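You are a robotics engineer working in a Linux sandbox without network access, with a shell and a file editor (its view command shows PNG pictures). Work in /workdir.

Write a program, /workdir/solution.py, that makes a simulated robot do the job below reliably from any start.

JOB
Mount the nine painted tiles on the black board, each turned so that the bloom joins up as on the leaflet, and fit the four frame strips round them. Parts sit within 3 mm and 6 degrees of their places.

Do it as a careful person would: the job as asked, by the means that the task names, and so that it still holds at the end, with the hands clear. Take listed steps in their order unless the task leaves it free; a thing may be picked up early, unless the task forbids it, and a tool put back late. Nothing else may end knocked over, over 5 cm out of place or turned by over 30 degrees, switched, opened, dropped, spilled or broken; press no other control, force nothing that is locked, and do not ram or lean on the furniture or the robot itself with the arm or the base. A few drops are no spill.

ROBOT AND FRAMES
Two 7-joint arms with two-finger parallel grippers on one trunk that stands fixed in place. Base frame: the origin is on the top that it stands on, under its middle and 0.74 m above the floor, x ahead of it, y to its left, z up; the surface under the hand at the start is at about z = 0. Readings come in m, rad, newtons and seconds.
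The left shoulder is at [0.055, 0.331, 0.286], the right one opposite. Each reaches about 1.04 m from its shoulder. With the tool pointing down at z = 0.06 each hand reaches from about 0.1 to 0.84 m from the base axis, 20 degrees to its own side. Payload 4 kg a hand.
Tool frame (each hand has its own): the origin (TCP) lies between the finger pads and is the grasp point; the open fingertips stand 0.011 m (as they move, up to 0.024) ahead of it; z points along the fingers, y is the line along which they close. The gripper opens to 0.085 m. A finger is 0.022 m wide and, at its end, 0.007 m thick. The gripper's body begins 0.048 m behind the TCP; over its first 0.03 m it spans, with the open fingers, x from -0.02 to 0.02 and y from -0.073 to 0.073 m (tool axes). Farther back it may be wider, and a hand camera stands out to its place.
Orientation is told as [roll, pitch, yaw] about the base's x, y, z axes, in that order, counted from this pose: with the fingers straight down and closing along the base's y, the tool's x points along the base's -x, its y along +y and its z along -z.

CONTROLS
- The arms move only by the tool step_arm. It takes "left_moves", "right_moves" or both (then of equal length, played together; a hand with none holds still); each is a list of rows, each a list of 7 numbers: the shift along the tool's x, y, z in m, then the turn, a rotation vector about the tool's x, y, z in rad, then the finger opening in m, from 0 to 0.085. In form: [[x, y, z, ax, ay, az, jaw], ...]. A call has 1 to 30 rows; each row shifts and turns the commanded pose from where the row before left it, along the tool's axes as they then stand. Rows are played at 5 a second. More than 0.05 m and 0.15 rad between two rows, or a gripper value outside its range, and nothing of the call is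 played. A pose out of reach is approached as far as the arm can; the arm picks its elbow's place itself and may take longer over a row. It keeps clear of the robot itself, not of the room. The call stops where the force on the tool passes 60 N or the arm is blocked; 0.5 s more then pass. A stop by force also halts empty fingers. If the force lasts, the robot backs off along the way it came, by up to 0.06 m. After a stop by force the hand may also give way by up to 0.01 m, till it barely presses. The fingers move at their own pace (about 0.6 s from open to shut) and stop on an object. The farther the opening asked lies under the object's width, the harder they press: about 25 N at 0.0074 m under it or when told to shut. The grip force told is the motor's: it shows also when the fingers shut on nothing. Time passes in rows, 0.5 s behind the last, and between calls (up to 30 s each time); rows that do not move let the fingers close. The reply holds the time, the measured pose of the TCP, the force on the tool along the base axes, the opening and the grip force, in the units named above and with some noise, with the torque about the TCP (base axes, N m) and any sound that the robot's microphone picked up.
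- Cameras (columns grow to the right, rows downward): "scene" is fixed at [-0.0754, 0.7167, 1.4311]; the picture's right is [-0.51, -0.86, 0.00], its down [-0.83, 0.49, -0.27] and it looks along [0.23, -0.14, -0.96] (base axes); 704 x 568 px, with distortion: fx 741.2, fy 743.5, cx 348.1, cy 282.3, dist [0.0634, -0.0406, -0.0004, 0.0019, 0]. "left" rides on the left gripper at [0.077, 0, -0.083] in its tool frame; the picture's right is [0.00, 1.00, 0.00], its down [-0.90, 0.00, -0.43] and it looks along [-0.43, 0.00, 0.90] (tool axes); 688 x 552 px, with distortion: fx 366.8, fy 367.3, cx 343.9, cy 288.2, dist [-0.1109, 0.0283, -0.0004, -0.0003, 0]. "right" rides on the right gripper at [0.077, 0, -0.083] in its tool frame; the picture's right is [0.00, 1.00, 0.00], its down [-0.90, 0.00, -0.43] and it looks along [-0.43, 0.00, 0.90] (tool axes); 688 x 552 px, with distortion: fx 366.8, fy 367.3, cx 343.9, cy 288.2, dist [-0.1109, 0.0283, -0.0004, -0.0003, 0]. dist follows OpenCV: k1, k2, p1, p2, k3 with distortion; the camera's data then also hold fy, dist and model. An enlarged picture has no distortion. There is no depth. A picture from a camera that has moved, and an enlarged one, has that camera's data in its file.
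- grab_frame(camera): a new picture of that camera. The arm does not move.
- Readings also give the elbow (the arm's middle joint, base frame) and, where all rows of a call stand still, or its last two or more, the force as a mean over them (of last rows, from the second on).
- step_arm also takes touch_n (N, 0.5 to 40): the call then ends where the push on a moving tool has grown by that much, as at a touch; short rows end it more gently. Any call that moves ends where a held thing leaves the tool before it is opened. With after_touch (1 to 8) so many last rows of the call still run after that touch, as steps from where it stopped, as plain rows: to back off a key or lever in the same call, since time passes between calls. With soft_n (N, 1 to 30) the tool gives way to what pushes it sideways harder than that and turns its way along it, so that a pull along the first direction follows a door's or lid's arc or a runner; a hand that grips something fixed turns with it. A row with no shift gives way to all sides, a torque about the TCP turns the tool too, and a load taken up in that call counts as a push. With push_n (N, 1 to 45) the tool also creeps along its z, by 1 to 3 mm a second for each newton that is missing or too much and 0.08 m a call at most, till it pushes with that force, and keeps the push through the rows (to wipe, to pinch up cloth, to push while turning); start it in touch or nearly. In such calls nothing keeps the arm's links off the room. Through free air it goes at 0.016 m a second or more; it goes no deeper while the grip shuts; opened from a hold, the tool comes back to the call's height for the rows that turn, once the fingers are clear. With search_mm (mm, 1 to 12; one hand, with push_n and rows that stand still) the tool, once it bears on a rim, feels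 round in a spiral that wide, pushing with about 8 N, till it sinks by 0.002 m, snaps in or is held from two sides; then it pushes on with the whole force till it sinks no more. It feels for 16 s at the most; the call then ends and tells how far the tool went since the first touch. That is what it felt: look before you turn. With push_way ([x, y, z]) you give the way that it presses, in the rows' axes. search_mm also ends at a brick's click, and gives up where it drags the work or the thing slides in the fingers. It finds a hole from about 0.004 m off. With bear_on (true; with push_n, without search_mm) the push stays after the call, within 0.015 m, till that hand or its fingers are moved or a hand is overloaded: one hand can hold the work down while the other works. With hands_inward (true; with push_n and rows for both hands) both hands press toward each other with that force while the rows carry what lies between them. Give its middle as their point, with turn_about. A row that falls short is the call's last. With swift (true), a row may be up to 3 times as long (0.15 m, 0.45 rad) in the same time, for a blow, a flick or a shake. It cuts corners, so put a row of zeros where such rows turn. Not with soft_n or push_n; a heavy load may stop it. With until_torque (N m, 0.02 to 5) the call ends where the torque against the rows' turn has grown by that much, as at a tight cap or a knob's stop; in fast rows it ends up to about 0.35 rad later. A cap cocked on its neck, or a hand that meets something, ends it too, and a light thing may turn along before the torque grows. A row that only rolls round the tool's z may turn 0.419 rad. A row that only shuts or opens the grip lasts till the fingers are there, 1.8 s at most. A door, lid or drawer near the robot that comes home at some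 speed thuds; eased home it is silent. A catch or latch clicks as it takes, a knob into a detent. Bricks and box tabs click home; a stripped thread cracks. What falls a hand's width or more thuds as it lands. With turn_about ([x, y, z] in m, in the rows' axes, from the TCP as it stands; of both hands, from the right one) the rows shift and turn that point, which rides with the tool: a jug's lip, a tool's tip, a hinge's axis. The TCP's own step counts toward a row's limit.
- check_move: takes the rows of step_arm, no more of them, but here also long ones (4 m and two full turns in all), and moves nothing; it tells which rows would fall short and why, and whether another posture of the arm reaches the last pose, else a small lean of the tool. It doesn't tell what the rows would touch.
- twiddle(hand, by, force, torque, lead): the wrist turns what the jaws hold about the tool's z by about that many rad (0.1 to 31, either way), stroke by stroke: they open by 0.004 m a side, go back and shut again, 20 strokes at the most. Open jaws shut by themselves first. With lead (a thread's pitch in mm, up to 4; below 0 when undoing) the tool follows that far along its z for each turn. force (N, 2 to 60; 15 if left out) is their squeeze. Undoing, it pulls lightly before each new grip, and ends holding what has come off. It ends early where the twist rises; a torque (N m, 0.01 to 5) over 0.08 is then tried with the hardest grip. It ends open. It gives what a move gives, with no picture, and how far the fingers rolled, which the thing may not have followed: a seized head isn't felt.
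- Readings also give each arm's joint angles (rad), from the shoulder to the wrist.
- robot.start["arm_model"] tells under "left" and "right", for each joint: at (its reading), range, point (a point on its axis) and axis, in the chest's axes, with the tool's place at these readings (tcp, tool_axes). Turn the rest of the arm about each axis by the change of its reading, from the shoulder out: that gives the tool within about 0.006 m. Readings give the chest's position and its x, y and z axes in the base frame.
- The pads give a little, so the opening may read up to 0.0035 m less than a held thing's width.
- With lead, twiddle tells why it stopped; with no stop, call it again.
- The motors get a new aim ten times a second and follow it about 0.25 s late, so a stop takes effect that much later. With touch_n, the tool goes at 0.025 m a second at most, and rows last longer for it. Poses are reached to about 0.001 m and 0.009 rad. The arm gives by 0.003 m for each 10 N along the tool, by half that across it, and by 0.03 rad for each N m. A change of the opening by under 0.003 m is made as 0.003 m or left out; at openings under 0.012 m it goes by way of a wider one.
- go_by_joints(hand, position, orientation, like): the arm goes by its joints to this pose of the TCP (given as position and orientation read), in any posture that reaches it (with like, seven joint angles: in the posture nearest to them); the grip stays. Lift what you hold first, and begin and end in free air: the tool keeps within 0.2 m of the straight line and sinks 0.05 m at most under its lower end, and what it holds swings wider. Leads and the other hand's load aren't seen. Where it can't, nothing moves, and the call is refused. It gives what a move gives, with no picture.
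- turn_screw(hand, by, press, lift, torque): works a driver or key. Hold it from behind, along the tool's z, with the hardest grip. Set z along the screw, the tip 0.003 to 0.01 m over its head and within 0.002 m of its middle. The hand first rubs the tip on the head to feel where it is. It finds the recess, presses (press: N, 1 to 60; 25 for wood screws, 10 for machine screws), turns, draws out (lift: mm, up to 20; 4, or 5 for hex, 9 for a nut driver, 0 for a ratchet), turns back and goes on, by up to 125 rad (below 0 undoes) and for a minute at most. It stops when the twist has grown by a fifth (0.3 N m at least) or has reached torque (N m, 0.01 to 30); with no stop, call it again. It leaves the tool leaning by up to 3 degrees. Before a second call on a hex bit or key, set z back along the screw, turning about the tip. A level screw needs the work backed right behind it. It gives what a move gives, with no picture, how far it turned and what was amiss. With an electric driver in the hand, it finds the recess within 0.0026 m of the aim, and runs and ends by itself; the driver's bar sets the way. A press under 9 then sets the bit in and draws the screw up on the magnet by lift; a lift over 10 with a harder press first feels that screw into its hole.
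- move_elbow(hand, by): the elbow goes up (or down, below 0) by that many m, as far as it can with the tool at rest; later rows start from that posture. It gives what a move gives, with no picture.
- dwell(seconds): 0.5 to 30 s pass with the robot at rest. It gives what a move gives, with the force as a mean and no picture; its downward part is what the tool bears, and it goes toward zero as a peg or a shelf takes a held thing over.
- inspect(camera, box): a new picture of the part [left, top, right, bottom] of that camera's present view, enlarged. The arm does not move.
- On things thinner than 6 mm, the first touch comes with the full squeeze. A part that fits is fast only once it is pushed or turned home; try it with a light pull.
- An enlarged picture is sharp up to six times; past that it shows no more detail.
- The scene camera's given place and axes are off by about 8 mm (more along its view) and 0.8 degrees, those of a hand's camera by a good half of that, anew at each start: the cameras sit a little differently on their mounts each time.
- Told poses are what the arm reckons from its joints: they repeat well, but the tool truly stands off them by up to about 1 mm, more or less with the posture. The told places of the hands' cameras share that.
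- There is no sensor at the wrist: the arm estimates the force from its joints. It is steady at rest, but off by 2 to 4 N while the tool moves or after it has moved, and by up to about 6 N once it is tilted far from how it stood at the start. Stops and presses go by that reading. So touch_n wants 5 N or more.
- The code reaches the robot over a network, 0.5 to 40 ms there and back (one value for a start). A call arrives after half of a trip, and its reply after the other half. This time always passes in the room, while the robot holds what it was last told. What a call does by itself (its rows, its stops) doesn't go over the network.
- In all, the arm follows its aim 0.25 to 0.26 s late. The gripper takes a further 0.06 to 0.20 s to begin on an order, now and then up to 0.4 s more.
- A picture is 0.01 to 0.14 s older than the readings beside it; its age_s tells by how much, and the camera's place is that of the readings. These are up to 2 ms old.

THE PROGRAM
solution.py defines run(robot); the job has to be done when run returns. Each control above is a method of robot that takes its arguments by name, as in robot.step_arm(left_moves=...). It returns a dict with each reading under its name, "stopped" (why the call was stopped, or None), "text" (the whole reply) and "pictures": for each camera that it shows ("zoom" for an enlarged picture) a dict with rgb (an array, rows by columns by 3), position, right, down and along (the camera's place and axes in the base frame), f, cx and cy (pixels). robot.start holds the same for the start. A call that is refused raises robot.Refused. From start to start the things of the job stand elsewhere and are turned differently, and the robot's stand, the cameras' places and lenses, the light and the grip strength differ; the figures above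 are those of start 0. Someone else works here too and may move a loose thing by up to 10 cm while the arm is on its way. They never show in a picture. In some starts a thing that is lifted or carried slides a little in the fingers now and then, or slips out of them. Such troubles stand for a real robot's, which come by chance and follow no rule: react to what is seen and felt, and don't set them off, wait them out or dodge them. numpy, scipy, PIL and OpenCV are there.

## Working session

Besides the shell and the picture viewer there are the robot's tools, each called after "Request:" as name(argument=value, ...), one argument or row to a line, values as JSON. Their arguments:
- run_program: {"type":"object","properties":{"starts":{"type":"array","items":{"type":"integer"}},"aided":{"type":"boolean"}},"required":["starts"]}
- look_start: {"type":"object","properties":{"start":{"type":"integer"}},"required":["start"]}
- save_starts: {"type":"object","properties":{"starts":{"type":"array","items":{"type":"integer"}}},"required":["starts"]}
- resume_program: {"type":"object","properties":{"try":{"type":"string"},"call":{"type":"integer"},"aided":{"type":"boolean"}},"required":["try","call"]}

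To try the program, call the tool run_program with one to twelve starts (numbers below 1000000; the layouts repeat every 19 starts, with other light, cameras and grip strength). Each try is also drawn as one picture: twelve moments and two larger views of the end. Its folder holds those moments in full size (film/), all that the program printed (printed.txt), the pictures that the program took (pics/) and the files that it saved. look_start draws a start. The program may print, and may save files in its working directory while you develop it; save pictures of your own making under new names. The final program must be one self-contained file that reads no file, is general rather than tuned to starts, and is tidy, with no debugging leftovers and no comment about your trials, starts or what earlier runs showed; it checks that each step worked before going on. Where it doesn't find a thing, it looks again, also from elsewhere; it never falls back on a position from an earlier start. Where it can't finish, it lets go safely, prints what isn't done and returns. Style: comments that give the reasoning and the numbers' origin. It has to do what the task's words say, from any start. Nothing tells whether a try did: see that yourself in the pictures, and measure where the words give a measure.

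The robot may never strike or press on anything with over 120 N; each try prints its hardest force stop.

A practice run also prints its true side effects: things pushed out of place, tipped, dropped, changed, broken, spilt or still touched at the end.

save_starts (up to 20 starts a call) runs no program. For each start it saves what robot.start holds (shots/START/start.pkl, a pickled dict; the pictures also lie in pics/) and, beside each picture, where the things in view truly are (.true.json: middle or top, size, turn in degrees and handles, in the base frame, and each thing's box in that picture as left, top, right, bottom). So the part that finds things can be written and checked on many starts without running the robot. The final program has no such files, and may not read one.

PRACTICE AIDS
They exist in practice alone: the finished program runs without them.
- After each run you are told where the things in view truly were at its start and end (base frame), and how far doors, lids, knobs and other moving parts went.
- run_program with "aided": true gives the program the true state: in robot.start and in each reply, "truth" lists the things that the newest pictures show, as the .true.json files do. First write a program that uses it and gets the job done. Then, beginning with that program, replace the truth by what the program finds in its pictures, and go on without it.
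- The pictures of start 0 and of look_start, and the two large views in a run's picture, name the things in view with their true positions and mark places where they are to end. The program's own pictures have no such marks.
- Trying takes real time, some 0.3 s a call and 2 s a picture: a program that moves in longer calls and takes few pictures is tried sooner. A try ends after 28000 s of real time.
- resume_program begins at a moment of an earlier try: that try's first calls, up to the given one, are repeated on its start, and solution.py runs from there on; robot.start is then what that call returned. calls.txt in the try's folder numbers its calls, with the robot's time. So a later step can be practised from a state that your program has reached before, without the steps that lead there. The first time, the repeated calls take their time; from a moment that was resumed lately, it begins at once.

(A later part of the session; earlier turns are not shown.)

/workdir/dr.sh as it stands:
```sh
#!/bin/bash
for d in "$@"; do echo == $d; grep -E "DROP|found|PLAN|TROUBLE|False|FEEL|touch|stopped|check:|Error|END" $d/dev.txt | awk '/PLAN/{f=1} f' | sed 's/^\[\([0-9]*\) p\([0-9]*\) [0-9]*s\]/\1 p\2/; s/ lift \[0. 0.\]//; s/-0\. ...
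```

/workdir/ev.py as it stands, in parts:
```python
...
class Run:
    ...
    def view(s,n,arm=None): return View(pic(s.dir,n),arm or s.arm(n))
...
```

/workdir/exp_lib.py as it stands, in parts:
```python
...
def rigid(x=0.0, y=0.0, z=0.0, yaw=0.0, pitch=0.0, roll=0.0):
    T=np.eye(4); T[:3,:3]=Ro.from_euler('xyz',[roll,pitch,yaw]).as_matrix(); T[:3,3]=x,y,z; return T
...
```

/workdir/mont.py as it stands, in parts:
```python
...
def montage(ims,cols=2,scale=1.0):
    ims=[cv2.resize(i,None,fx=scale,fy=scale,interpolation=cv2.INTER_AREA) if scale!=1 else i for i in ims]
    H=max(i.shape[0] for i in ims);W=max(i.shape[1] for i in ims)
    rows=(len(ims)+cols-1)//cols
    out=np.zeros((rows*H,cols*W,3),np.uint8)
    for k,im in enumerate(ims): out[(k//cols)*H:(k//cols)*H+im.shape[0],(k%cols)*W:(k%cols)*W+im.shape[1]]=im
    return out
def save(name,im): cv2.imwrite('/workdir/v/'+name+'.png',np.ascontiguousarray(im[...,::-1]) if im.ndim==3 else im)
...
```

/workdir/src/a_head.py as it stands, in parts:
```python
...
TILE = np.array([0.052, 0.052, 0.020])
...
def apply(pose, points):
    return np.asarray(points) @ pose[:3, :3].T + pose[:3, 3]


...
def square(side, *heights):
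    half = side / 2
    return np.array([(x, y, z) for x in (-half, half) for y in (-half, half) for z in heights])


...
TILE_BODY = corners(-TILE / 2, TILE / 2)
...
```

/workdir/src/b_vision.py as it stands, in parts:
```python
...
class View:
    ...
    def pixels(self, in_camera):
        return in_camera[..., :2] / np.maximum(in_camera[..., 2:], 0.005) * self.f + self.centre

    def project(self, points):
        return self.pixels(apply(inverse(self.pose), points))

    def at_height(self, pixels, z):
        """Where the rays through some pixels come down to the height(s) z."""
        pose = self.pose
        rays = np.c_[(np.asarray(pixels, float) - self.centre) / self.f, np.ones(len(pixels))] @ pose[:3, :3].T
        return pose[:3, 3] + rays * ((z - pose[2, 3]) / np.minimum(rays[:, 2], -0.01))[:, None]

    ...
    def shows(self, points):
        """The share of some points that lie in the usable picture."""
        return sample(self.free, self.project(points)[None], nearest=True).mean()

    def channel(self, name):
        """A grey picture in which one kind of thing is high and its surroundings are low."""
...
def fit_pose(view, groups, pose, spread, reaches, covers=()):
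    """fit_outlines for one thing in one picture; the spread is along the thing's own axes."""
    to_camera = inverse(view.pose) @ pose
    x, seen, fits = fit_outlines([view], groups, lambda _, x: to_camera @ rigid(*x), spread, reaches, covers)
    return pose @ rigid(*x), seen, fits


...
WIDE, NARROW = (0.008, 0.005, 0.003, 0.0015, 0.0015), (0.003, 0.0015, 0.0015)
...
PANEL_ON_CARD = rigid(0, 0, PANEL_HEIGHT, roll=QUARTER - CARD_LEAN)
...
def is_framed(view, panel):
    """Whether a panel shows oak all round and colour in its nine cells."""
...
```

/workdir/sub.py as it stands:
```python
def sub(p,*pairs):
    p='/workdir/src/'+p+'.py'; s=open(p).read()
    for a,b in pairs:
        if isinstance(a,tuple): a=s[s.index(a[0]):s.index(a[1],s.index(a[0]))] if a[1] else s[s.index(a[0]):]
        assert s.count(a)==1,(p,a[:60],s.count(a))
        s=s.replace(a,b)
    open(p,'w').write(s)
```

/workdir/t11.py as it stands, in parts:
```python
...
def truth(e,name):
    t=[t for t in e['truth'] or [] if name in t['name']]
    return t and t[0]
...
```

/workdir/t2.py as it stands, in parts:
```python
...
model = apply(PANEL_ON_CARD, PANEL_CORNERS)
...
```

```bash
cd /workdir; ./dr.sh runs/026_start236 runs/026_start238 | grep -v "found strip"
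```

```text
== runs/026_start236
100 p28 PLAN green True left (0.0 0 19.8 | 0 0 0) 070 0 (454.4 66.3 22.6 | -89.2 0 0)
114 p30 INDUCED DROP green board (369.4 -7.1 61.0 | 125.6 0 -0.0)
118 p31 found green 0 (374.2 -17.3 23.0 | 124.6 0 0) true(376 -15 29 | 124 t13)
122 p32 PLAN green True left (0.0 0 19.8 | 90.0 0 0) 070 0 (454.2 65.8 22.6 | -89.2 0 0)
152 p39   track teal False (526.6 322.9 10.0 | -115.5 0 0) true(526 322 10 | -116 t0) m0.89
164 p40 INDUCED DROP yellow free (296.8 203.2 61.0 | -37.2 0 0)
168 p41 found yellow 0 (316.3 218.2 10.0 | -39.8 0 0) true(316 217 10 | -40 t0)
174 p42 PLAN orange True right (-5.1 0 20.5 | 0 -14.3 0) 070 0 (456.0 -66.1 22.6 | -89.1 0 0)
225 p49 INDUCED DROP teal part (452.4 446.2 61.0 | -143.8 0 -0.0)
229 p50 found teal 0 (453.8 472.8 20.2 | -136.5 -5.5 15.6) true(453 472 21 | -137 t19)
233 p51 PLAN teal True left (0.0 0 19.8 | -90.0 0 0) 070 0 (388.4 64.9 22.6 | -89.2 0 0)
254 p54   lower 0.7 -0.4 3.2|5 1 0 > 0.4 -0.1 14.4|5 -5 -4 touch
256 p55   stopped: stopped in row 2 (left hand): it sank and bears again, or is held from two  [[0.7, 1.5, 2.0]]
256 p55   FEEL stopped in row 2 (left hand): it sank and bears again, or is held from two sides; the commanded pose is now the measured
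263 p56 INDUCED DROP teal part (413.2 -251.3 61.0 | -41.1 0 0)
267 p57 found teal 0 (408.8 -253.1 32.0 | -46.9 0 0) true(409 -254 32 | -47 t0)
271 p58 PLAN teal True left (0.0 0 19.8 | 90.0 0 0) 070 0 (388.0 64.6 22.6 | -89.1 0 0)
309 p65 INDUCED DROP yellow free (152.5 104.0 61.0 | 5.1 0 0)
313 p66 found yellow 0 None 
316 p67 found yellow 0 None 
320 p68 found yellow 0 None 
330 p69 found yellow 0 None 
333 p70 found yellow 0 None 
336 p71 found yellow 0 None 
339 p72 found yellow 0 None 
390 p87 found yellow 0 None 
440 p101 found yellow 0 None 
493 p115 found yellow 0 None 
500 p115 END {'t_check_move': 38, 't_step_arm': 174, 't_grab_frame': 74, 't_inspect': 1}
== runs/026_start238
96 p28 PLAN green True left (-10.0 0 19.9 | 180.0 28.6 0) 070 0 (394.3 131.9 22.6 | -92.1 0 0)
115 p30 INDUCED DROP green board (241.4 136.1 61.0 | 168.4 0 0)
119 p31 found green 0 (236.2 130.1 35.8 | 172.5 -13.9 -22.1) true(235 131 38 | 172 t26)
123 p32 PLAN green True left (0.0 0 19.8 | 0 0 0) 070 0 (394.8 132.8 22.6 | -92.1 0 0)
150 p38   track teal False (488.7 383.8 10.0 | -17.5 0 0) true(490 383 10 | -17 t0) m0.97
162 p39 INDUCED DROP yellow part (509.5 244.4 61.0 | -22.2 0 0)
166 p40 found yellow 0 (507.7 247.3 30.0 | -20.7 0 0) true(508 247 30 | -21 t0)
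171 p41 PLAN yellow True left (0.0 0 19.8 | 180.0 0 0) 070 0 (392.1 66.9 22.6 | -92.1 0 0)
173 p42   track red False (500.5 251.9 10.0 | 74.8 0 0) true(501 252 10 | 75 t0) m0.11
197 p46 PLAN orange True right (0.0 0 19.8 | 0 0 0) 070 0 (389.7 1.2 22.6 | -92.1 0 0)
212 p48 INDUCED DROP orange board (448.3 26.2 61.0 | 156.4 0 0)
216 p49 found orange 0 (462.8 28.9 16.9 | 171.3 -15.9 3.0) true(462 30 18 | 171 t18)
220 p50 PLAN orange True right (0.0 0 19.8 | 180.0 0 0) 070 0 (389.5 0.1 22.6 | -92.1 0 0)
235 p52 INDUCED DROP orange free (415.1 -66.1 61.0 | -145.8 0 -0.0)
239 p53 found orange 0 (417.2 -58.4 24.1 | -157.7 -19.3 -11.2) true(415 -58 35 | -156 t27)
243 p54 PLAN orange True right (0.0 0 25.8 | 90.0 0 0) 070 0 (389.4 -0.2 22.6 | -92.1 0 0)
292 p63 INDUCED DROP teal board (393.2 206.8 61.0 | 32.1 0 -0.0)
296 p64 found teal 0 None 
299 p65 found teal 0 None 
302 p66 found teal 0 None 
306 p67 found teal 0 None 
316 p68 found teal 0 None 
319 p69 found teal 0 None 
322 p70 found teal 0 None 
325 p71 found teal 0 None 
382 p86 found teal 0 None 
435 p100 found teal 0 None 
485 p114 found teal 0 None 
492 p114 END {'t_check_move': 39, 't_step_arm': 177, 't_grab_frame': 99, 't_inspect': 1}
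```

```bash
cd /workdir; python3 - <<'E'
from t9 import *
from t11 import truth
ims=[]
for key,ps,n in (('026_start236',(66,67,70),'yellow'),('026_start238',(64,65,68),'teal')):
    r=Run(key)
    for p in ps:
        v=r.view(p); t=truth(r.looks[p],n+' bloom'); print(p,t)
        c=v.project(np.array([t['centre']]))[0].astype(int)
        ims.append(cv2.resize(cv2.copyMakeBorder(v.rgb,200,200,200,200,0)[c[1]+80:c[1]+320,c[0]+80:c[0]+320],None,fx=2,fy=2,interpolation=cv2.INTER_CUBIC))
save('m',montage(ims,3))
E
```

```text
66 {'name': 'yellow bloom tile', 'centre': [0.161, 0.04, 0.01], 'size': [0.052, 0.052, 0.02], 'yaw': 15.0, 'tilt': 180, 'foot_top_z': [0.0, 0.02]}
67 {'name': 'yellow bloom tile', 'centre': [0.161, 0.04, 0.01], 'size': [0.052, 0.052, 0.02], 'yaw': 15.0, 'tilt': 180, 'foot_top_z': [0.0, 0.02]}
70 {'name': 'yellow bloom tile', 'centre': [0.161, 0.04, 0.01], 'size': [0.052, 0.052, 0.02], 'yaw': 15.0, 'tilt': 180, 'foot_top_z': [0.0, 0.02]}
64 {'name': 'teal bloom tile', 'centre': [0.342, 0.249, 0.01], 'size': [0.052, 0.052, 0.02], 'yaw': 65.0, 'tilt': 180, 'foot_top_z': [0.0, 0.02]}
65 {'name': 'teal bloom tile', 'centre': [0.342, 0.249, 0.01], 'size': [0.052, 0.052, 0.02], 'yaw': 65.0, 'tilt': 180, 'foot_top_z': [0.0, 0.02]}
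68 {'name': 'teal bloom tile', 'centre': [0.342, 0.249, 0.01], 'size': [0.052, 0.052, 0.02], 'yaw': 65.0, 'tilt': 180, 'foot_top_z': [0.0, 0.02]}
```

View /workdir/v/m.png

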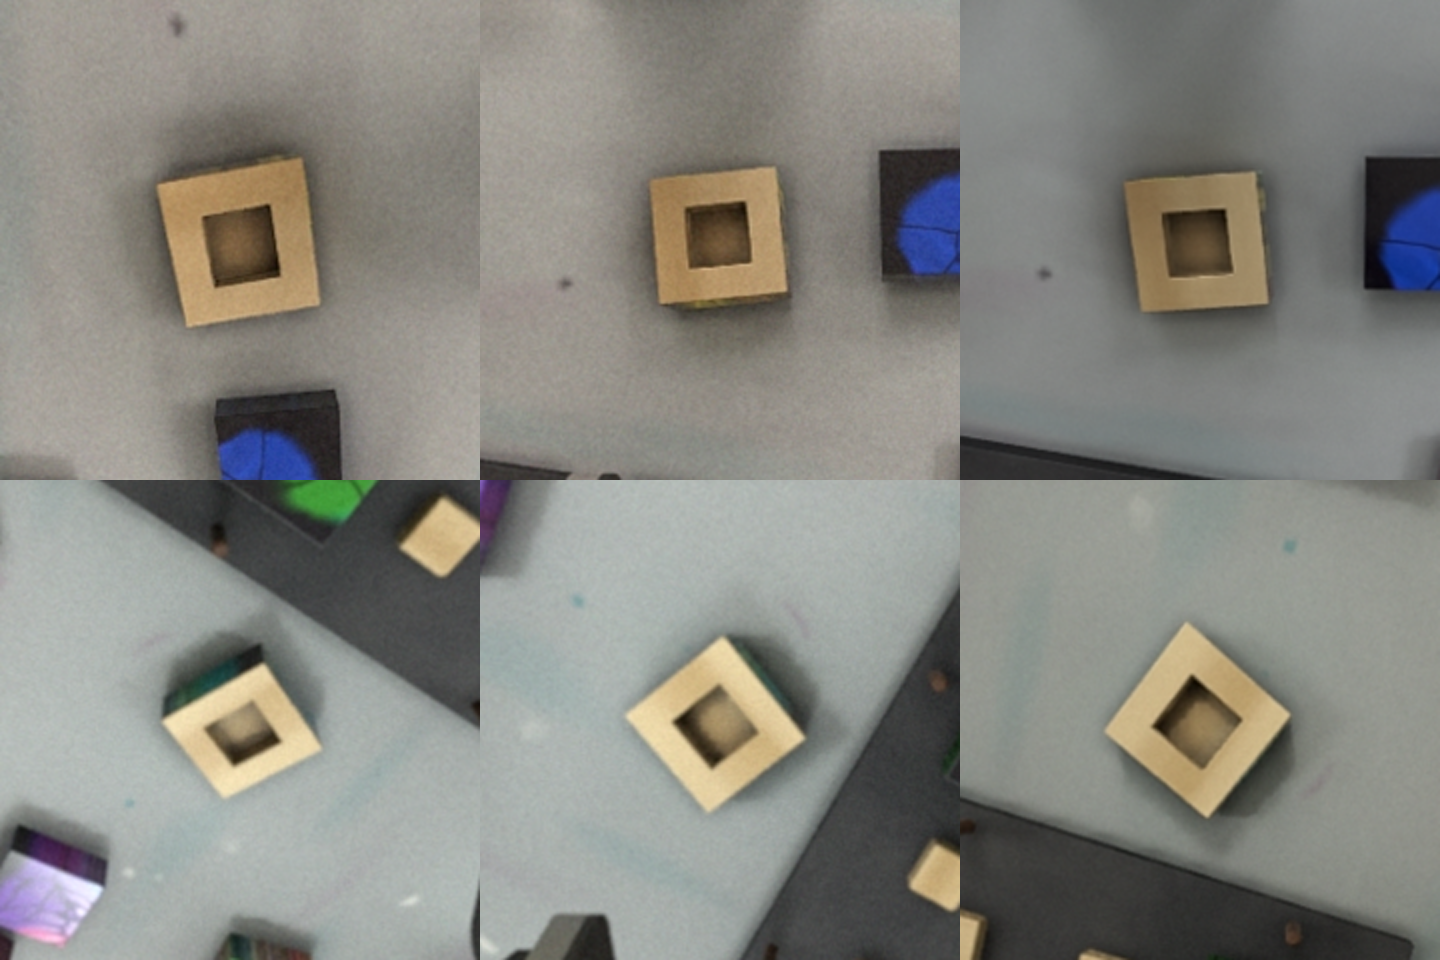

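```bash
cd /workdir; python3 - <<'E'
from sub import sub
sub('a_head',("TILE = np.array([0.052, 0.052, 0.020])\n","TILE, SOCKET = np.array([0.052, 0.052, 0.020]), 0.0255\n"))
sub('b_vision',
("PANEL_CORNERS = ",'''def quads(mask, least):
    """The corners of each four-cornered patch or hole in a mask that has at least so many pixels."""
    mask = cv2.morphologyEx(mask.astype(np.uint8), cv2.MORPH_OPEN, np.ones((2, 2)))
    for contour in cv2.findContours(mask, cv2.RETR_LIST, cv2.CHAIN_APPROX_SIMPLE)[0]:
        hull = cv2.convexHull(contour)
        if cv2.contourArea(contour) >= max(least, 0.9 * cv2.contourArea(hull)):
            quad = cv2.approxPolyDP(hull, 0.03 * cv2.arcLength(hull, True), True)[:, 0]
            if len(quad) == 4:
                yield quad


def underside_guesses(view):
    """The poses that a tile would have if a patch of light wood were its underside, or a hole in one its socket."""
    wood = -view.channel("dark") * (view.channel("warm") > 0.35)
    for level, side in itertools.product((0.5, 0.7, 0.9, 1.1), (TILE[0], SOCKET)):
        for quad in quads(wood > level, 200):
            rays = (quad - view.centre) / view.f
            _, turns, shifts, _ = cv2.solvePnPGeneric(square(side, 0)[[0, 1, 3, 2]], rays, np.eye(3), None, flags=cv2.SOLVEPNP_IPPE)
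            for turn, shift in zip(turns, shifts):  # a small square looks much alike under two tilts
                face = np.r_[np.c_[cv2.Rodrigues(turn)[0], shift], [(0, 0, 0, 1)]]
                pose = view.pose @ face @ rigid(roll=np.pi * (face[:3, 2] @ face[:3, 3] < 0)) @ rigid(z=TILE[2] / 2)
                if -0.015 < pose[2, 3] < 0.075:
                    yield pose


PANEL_CORNERS = '''),
(("    blue, best = view.rgb","    return best[1]"),'''    flat, best = model[:, :2] @ (1, 1j), (0.004, None)
    for level in (60, 85, 110, 135):
        for quad, shift in itertools.product(quads(view.rgb[..., 2] < level, 900), range(4)):
            seen = view.at_height(np.roll(quad, shift, 0), model[:, 2])[:, :2] @ (1, 1j)
            yaw = np.angle(np.vdot(flat, seen - seen.mean()))
            miss = abs(seen - seen.mean() - flat * np.exp(1j * yaw)).max()
            pose = rigid(seen.mean().real, seen.mean().imag, 0, yaw) @ PANEL_ON_CARD
            if miss < best[0] and is_framed(view, pose):
                best = (miss, pose)
'''))
E
cat > t23.py <<'E'
from t9 import *
from t11 import truth
for key,ps,n in (('026_start236',range(66,102),'yellow'),('026_start238',range(64,101),'teal')):
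    r=Run(key)
    for p in ps:
        v=r.view(p); t=truth(r.looks[p],n+' bloom')
        if not t or v.shows(apply(rigid(*t['centre']),TILE_BODY))<1: continue
        t0=time.time(); G=list(underside_guesses(v)); out=[]
        near=[g for g in G if np.linalg.norm(g[:3,3]-t['centre'])<.04]
        for g in G:
            pose,seen,fits=fit_pose(v,[("warm",[square(TILE[0],-.01)]),("dark",[square(SOCKET,-.01)])],g,(0.02,0.02,0.02,.2,.2,.2),NARROW)
            sh=fits/np.maximum(seen,12)
            if sh.min()>.5: out.append((round(sh.prod(),2),np.round((pose[:3,3]-t['centre'])*1e3).tolist(),round(np.degrees(np.arccos(pose[2,2])))))
        out.sort(reverse=True)
        print(p,round(np.linalg.norm(v.pose[:3,3]-t['centre']),2),len(G),len(near),len(out),out[:1],out[-1:],round(time.time()-t0,1))
E
python3 t23.py
```

```text
66 0.29 14 14 0 [] [] 0.4
67 0.32 12 10 0 [] [] 0.4
68 0.32 10 10 0 [] [] 0.3
69 0.32 10 10 0 [] [] 0.3
70 0.31 10 10 0 [] [] 0.3
71 0.32 19 10 0 [] [] 0.5
72 0.31 10 10 0 [] [] 0.3
73 0.41 4 4 0 [] [] 0.2
78 0.51 10 8 0 [] [] 0.4
86 0.48 6 6 0 [] [] 0.3
90 0.53 7 6 0 [] [] 0.3
92 0.43 4 4 0 [] [] 0.2
98 0.51 10 8 0 [] [] 0.6
100 0.43 11 10 0 [] [] 0.4
64 0.33 11 0 0 [] [] 0.4
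65 0.31 13 6 0 [] [] 0.5
66 0.31 7 2 0 [] [] 0.3
67 0.3 12 10 0 [] [] 0.5
68 0.31 15 10 0 [] [] 0.6
69 0.3 24 10 0 [] [] 0.9
70 0.32 17 10 0 [] [] 0.7
71 0.33 10 4 0 [] [] 0.4
72 0.39 18 4 0 [] [] 0.7
83 0.45 4 2 0 [] [] 0.2
85 0.44 4 2 0 [] [] 0.2
91 0.54 0 0 0 [] [] 0.1
92 0.46 6 2 0 [] [] 0.3
95 0.47 2 2 0 [] [] 0.1
97 0.43 6 2 0 [] [] 0.3
99 0.51 0 0 0 [] [] 0.1
```

```bash
cd /workdir && wc -l src/*.py && cat build.sh && cat src/a_head.py
```

```text
  137 src/a_head.py
  409 src/b_vision.py
  206 src/c_arm.py
  318 src/d_world.py
  187 src/e_plan.py
  360 src/f_job.py
  101 src/z_dev.py
 1718 total
#!/bin/bash
cd /workdir
{ for f in a_head b_vision c_arm d_world e_plan f_job; do cat src/$f.py; [ $f != f_job ] && printf '\n\n'; done; [ "$1" != final ] && cat src/z_dev.py && echo "OPT.update($1)"; } > solution.py
python3 -m py_compile solution.py && python3 -m pyflakes solution.py 2>/dev/null; wc -l solution.py
"""Mounts the nine bloom tiles on the black board and fits the four frame strips round them.

1. Both hands sweep the table with their cameras, find the board and the parts, and read the
   leaflet's view FROM ABOVE, which gives each tile's painting, place and turn.
2. A hand calibrates its camera on the board before it touches anything.
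3. The tiles, then the strips, are moved one by one. Each move is planned clear of all that is
   known; the part is measured again before the grasp, in the fingers, and on the board.
   A part that is not found seated afterwards simply counts as loose again.

Lengths are in m and angles in rad. A pose is a 4 x 4 matrix in the base frame, or the six
numbers x, y, z, yaw, pitch, roll.
"""
import itertools
from dataclasses import dataclass, replace

import cv2
import numpy as np
from scipy.spatial.transform import Rotation

QUARTER = np.pi / 2

# The kit, as measured with the hand cameras.
BOARD, BOARD_TOP = 0.244, 0.013
PITCH, PEG, PEG_TOP, PEG_CHAMFER = 0.066, 0.024, 0.0225, 0.0025
DOWEL_ALONG, DOWEL_OUT, DOWEL_RADIUS, DOWEL_TOP = 0.070, 0.113, 0.003, 0.035
TILE, SOCKET = np.array([0.052, 0.052, 0.020]), 0.0255
STRIP = np.array([0.242, 0.018, 0.022])
HOLE_RADIUS = 0.0038
CELLS = [(column * PITCH, row * PITCH) for row in (1, 0, -1) for column in (-1, 0, 1)]

# The leaflet is an A3 card that leans back; its view FROM ABOVE is a square low on its right.
CARD_WIDTH, CARD_LENGTH, CARD_LEAN = 0.42, 0.30, np.radians(30)
PANEL, PANEL_HEIGHT, PANEL_RIGHT = 0.103, 0.060, 0.101

# The clock face of the kit next door lies on a rest and can overhang a strip.
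DISC_RADIUS, DISC_BOTTOM, DISC_TOP, REST = 0.09, 0.045, 0.051, 0.075


# ---------------------------------------------------------------- geometry

def rigid(x=0.0, y=0.0, z=0.0, yaw=0.0, pitch=0.0, roll=0.0):
    (cy, cp, cr), (sy, sp, sr) = np.cos([yaw, pitch, roll]), np.sin([yaw, pitch, roll])
    return np.array([[cy * cp, cy * sp * sr - sy * cr, cy * sp * cr + sy * sr, x],
                     [sy * cp, sy * sp * sr + cy * cr, sy * sp * cr - cy * sr, y],
                     [-sp, cp * sr, cp * cr, z],
                     [0.0, 0.0, 0.0, 1.0]])


def numbers(pose):
    """The inverse of rigid()."""
    return np.r_[pose[:3, 3], np.arctan2(pose[1, 0], pose[0, 0]),
                 -np.arcsin(np.clip(pose[2, 0], -1, 1)), np.arctan2(pose[2, 1], pose[2, 2])]


def inverse(pose):
    return np.linalg.inv(pose)


def apply(pose, points):
    return np.asarray(points) @ pose[:3, :3].T + pose[:3, 3]


def apart(a, b):
    """The distance and the angle between two poses."""
    cosine = (np.trace(a[:3, :3].T @ b[:3, :3]) - 1) / 2
    return np.linalg.norm(a[:3, 3] - b[:3, 3]), np.arccos(np.clip(cosine, -1, 1))


def nearest_turn(angle, to, period=2 * np.pi):
    """The angle plus as many periods as bring it closest to another."""
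    return angle + period * np.round((to - angle) / period)


def corners(low, high):
    return np.array(list(itertools.product(*zip(low, high))))


def square(side, *heights):
    half = side / 2
    return np.array([(x, y, z) for x in (-half, half) for y in (-half, half) for z in heights])


def circle(radius, *heights, count=16):
    turns = np.linspace(0, 2 * np.pi, count, endpoint=False)
    return np.array([(radius * np.cos(t), radius * np.sin(t), z) for t in turns for z in heights])


def lattice(low, high, spacing):
    """Points that fill a box, its faces included."""
    axes = [np.linspace(a, b, int(np.ceil((b - a) / spacing)) + 1) for a, b in zip(low, high)]
    return np.stack(np.meshgrid(*axes), -1).reshape(-1, len(axes))


# The board's frame lies on the table under its middle, x and y as right and up on the leaflet.
# A part's frame is at its middle: a tile's axes are the board's once it is mounted, and a
# strip's y points to its long side. Each solid below is the convex hull of its points.
SLAB = square(BOARD, 0, BOARD_TOP)
PEGS = [np.r_[square(PEG, BOARD_TOP, PEG_TOP - PEG_CHAMFER), square(PEG - 2 * PEG_CHAMFER, PEG_TOP)]
        + (x, y, 0) for x, y in CELLS]
DOWELS = [apply(rigid(yaw=k * QUARTER) @ rigid(x, DOWEL_OUT), circle(DOWEL_RADIUS, BOARD_TOP, DOWEL_TOP - 0.0005))
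          for k in range(4) for x in (-DOWEL_ALONG, DOWEL_ALONG)]
TILE_BODY = corners(-TILE / 2, TILE / 2)
STRIP_BODY = np.array([(x - np.sign(x) * STRIP[1] * (y < 0), y, z) for x, y, z in corners(-STRIP / 2, STRIP / 2)])
HOLES = [circle(HOLE_RADIUS, 0) + (x, 0, 0) for x in (-DOWEL_ALONG, DOWEL_ALONG)]
TILE_PLACES = [rigid(x, y, BOARD_TOP + TILE[2] / 2) for x, y in CELLS]
STRIP_PLACES = [rigid(yaw=k * QUARTER) @ rigid(0, DOWEL_OUT, BOARD_TOP + STRIP[2] / 2) for k in range(4)]


# ---------------------------------------------------------------- the hand's shape

DOWN = np.diag([-1.0, 1.0, -1.0, 1.0])  # the tool's axes at orientation [0, 0, 0]
OPEN = 0.085
MOUNT = rigid(0.077, 0, -0.083, QUARTER, 0, np.radians(-25.5))  # the camera's told place in the tool's frame
THIN_END = 0.006  # a finger is its bare pad only over this last length


def fingertip(opening):
    """How far the tips stand ahead of the TCP: they swing on 57 mm links, from 11 to 24.5 mm."""
    return np.sqrt(0.0571 ** 2 - (opening / 2 - 0.0055) ** 2) - 0.0325


def finger_boxes(opening):
    """Pad, backing and knuckle of both fingers: (low, high) in the tool frame."""
    y, tip = opening / 2, fingertip(opening)
    finger = [((-0.011, y, tip - 0.038), (0.011, y + 0.0065, tip)),
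              ((-0.008, y, tip - 0.038), (0.008, y + 0.0135, tip - THIN_END)),
              ((-0.020, y, tip - 0.062), (0.020, y + 0.035, tip - 0.038))]
    return finger + [((a[0], -b[1], a[2]), (b[0], -a[1], b[2])) for a, b in finger]


WRIST_BOXES = [((-0.020, -0.074, -0.095), (0.020, 0.074, -0.048)),  # palm
               ((-0.040, -0.045, -0.350), (0.040, 0.045, -0.085)),  # body and wrist
               ((0.035, -0.018, -0.135), (0.100, 0.018, -0.083)),  # camera on its stalk
               ((0.035, -0.047, -0.180), (0.080, 0.047, -0.135)),  # housing behind the camera
               ((-0.060, -0.016, -0.130), (-0.035, 0.016, -0.088))]  # box opposite the camera
```

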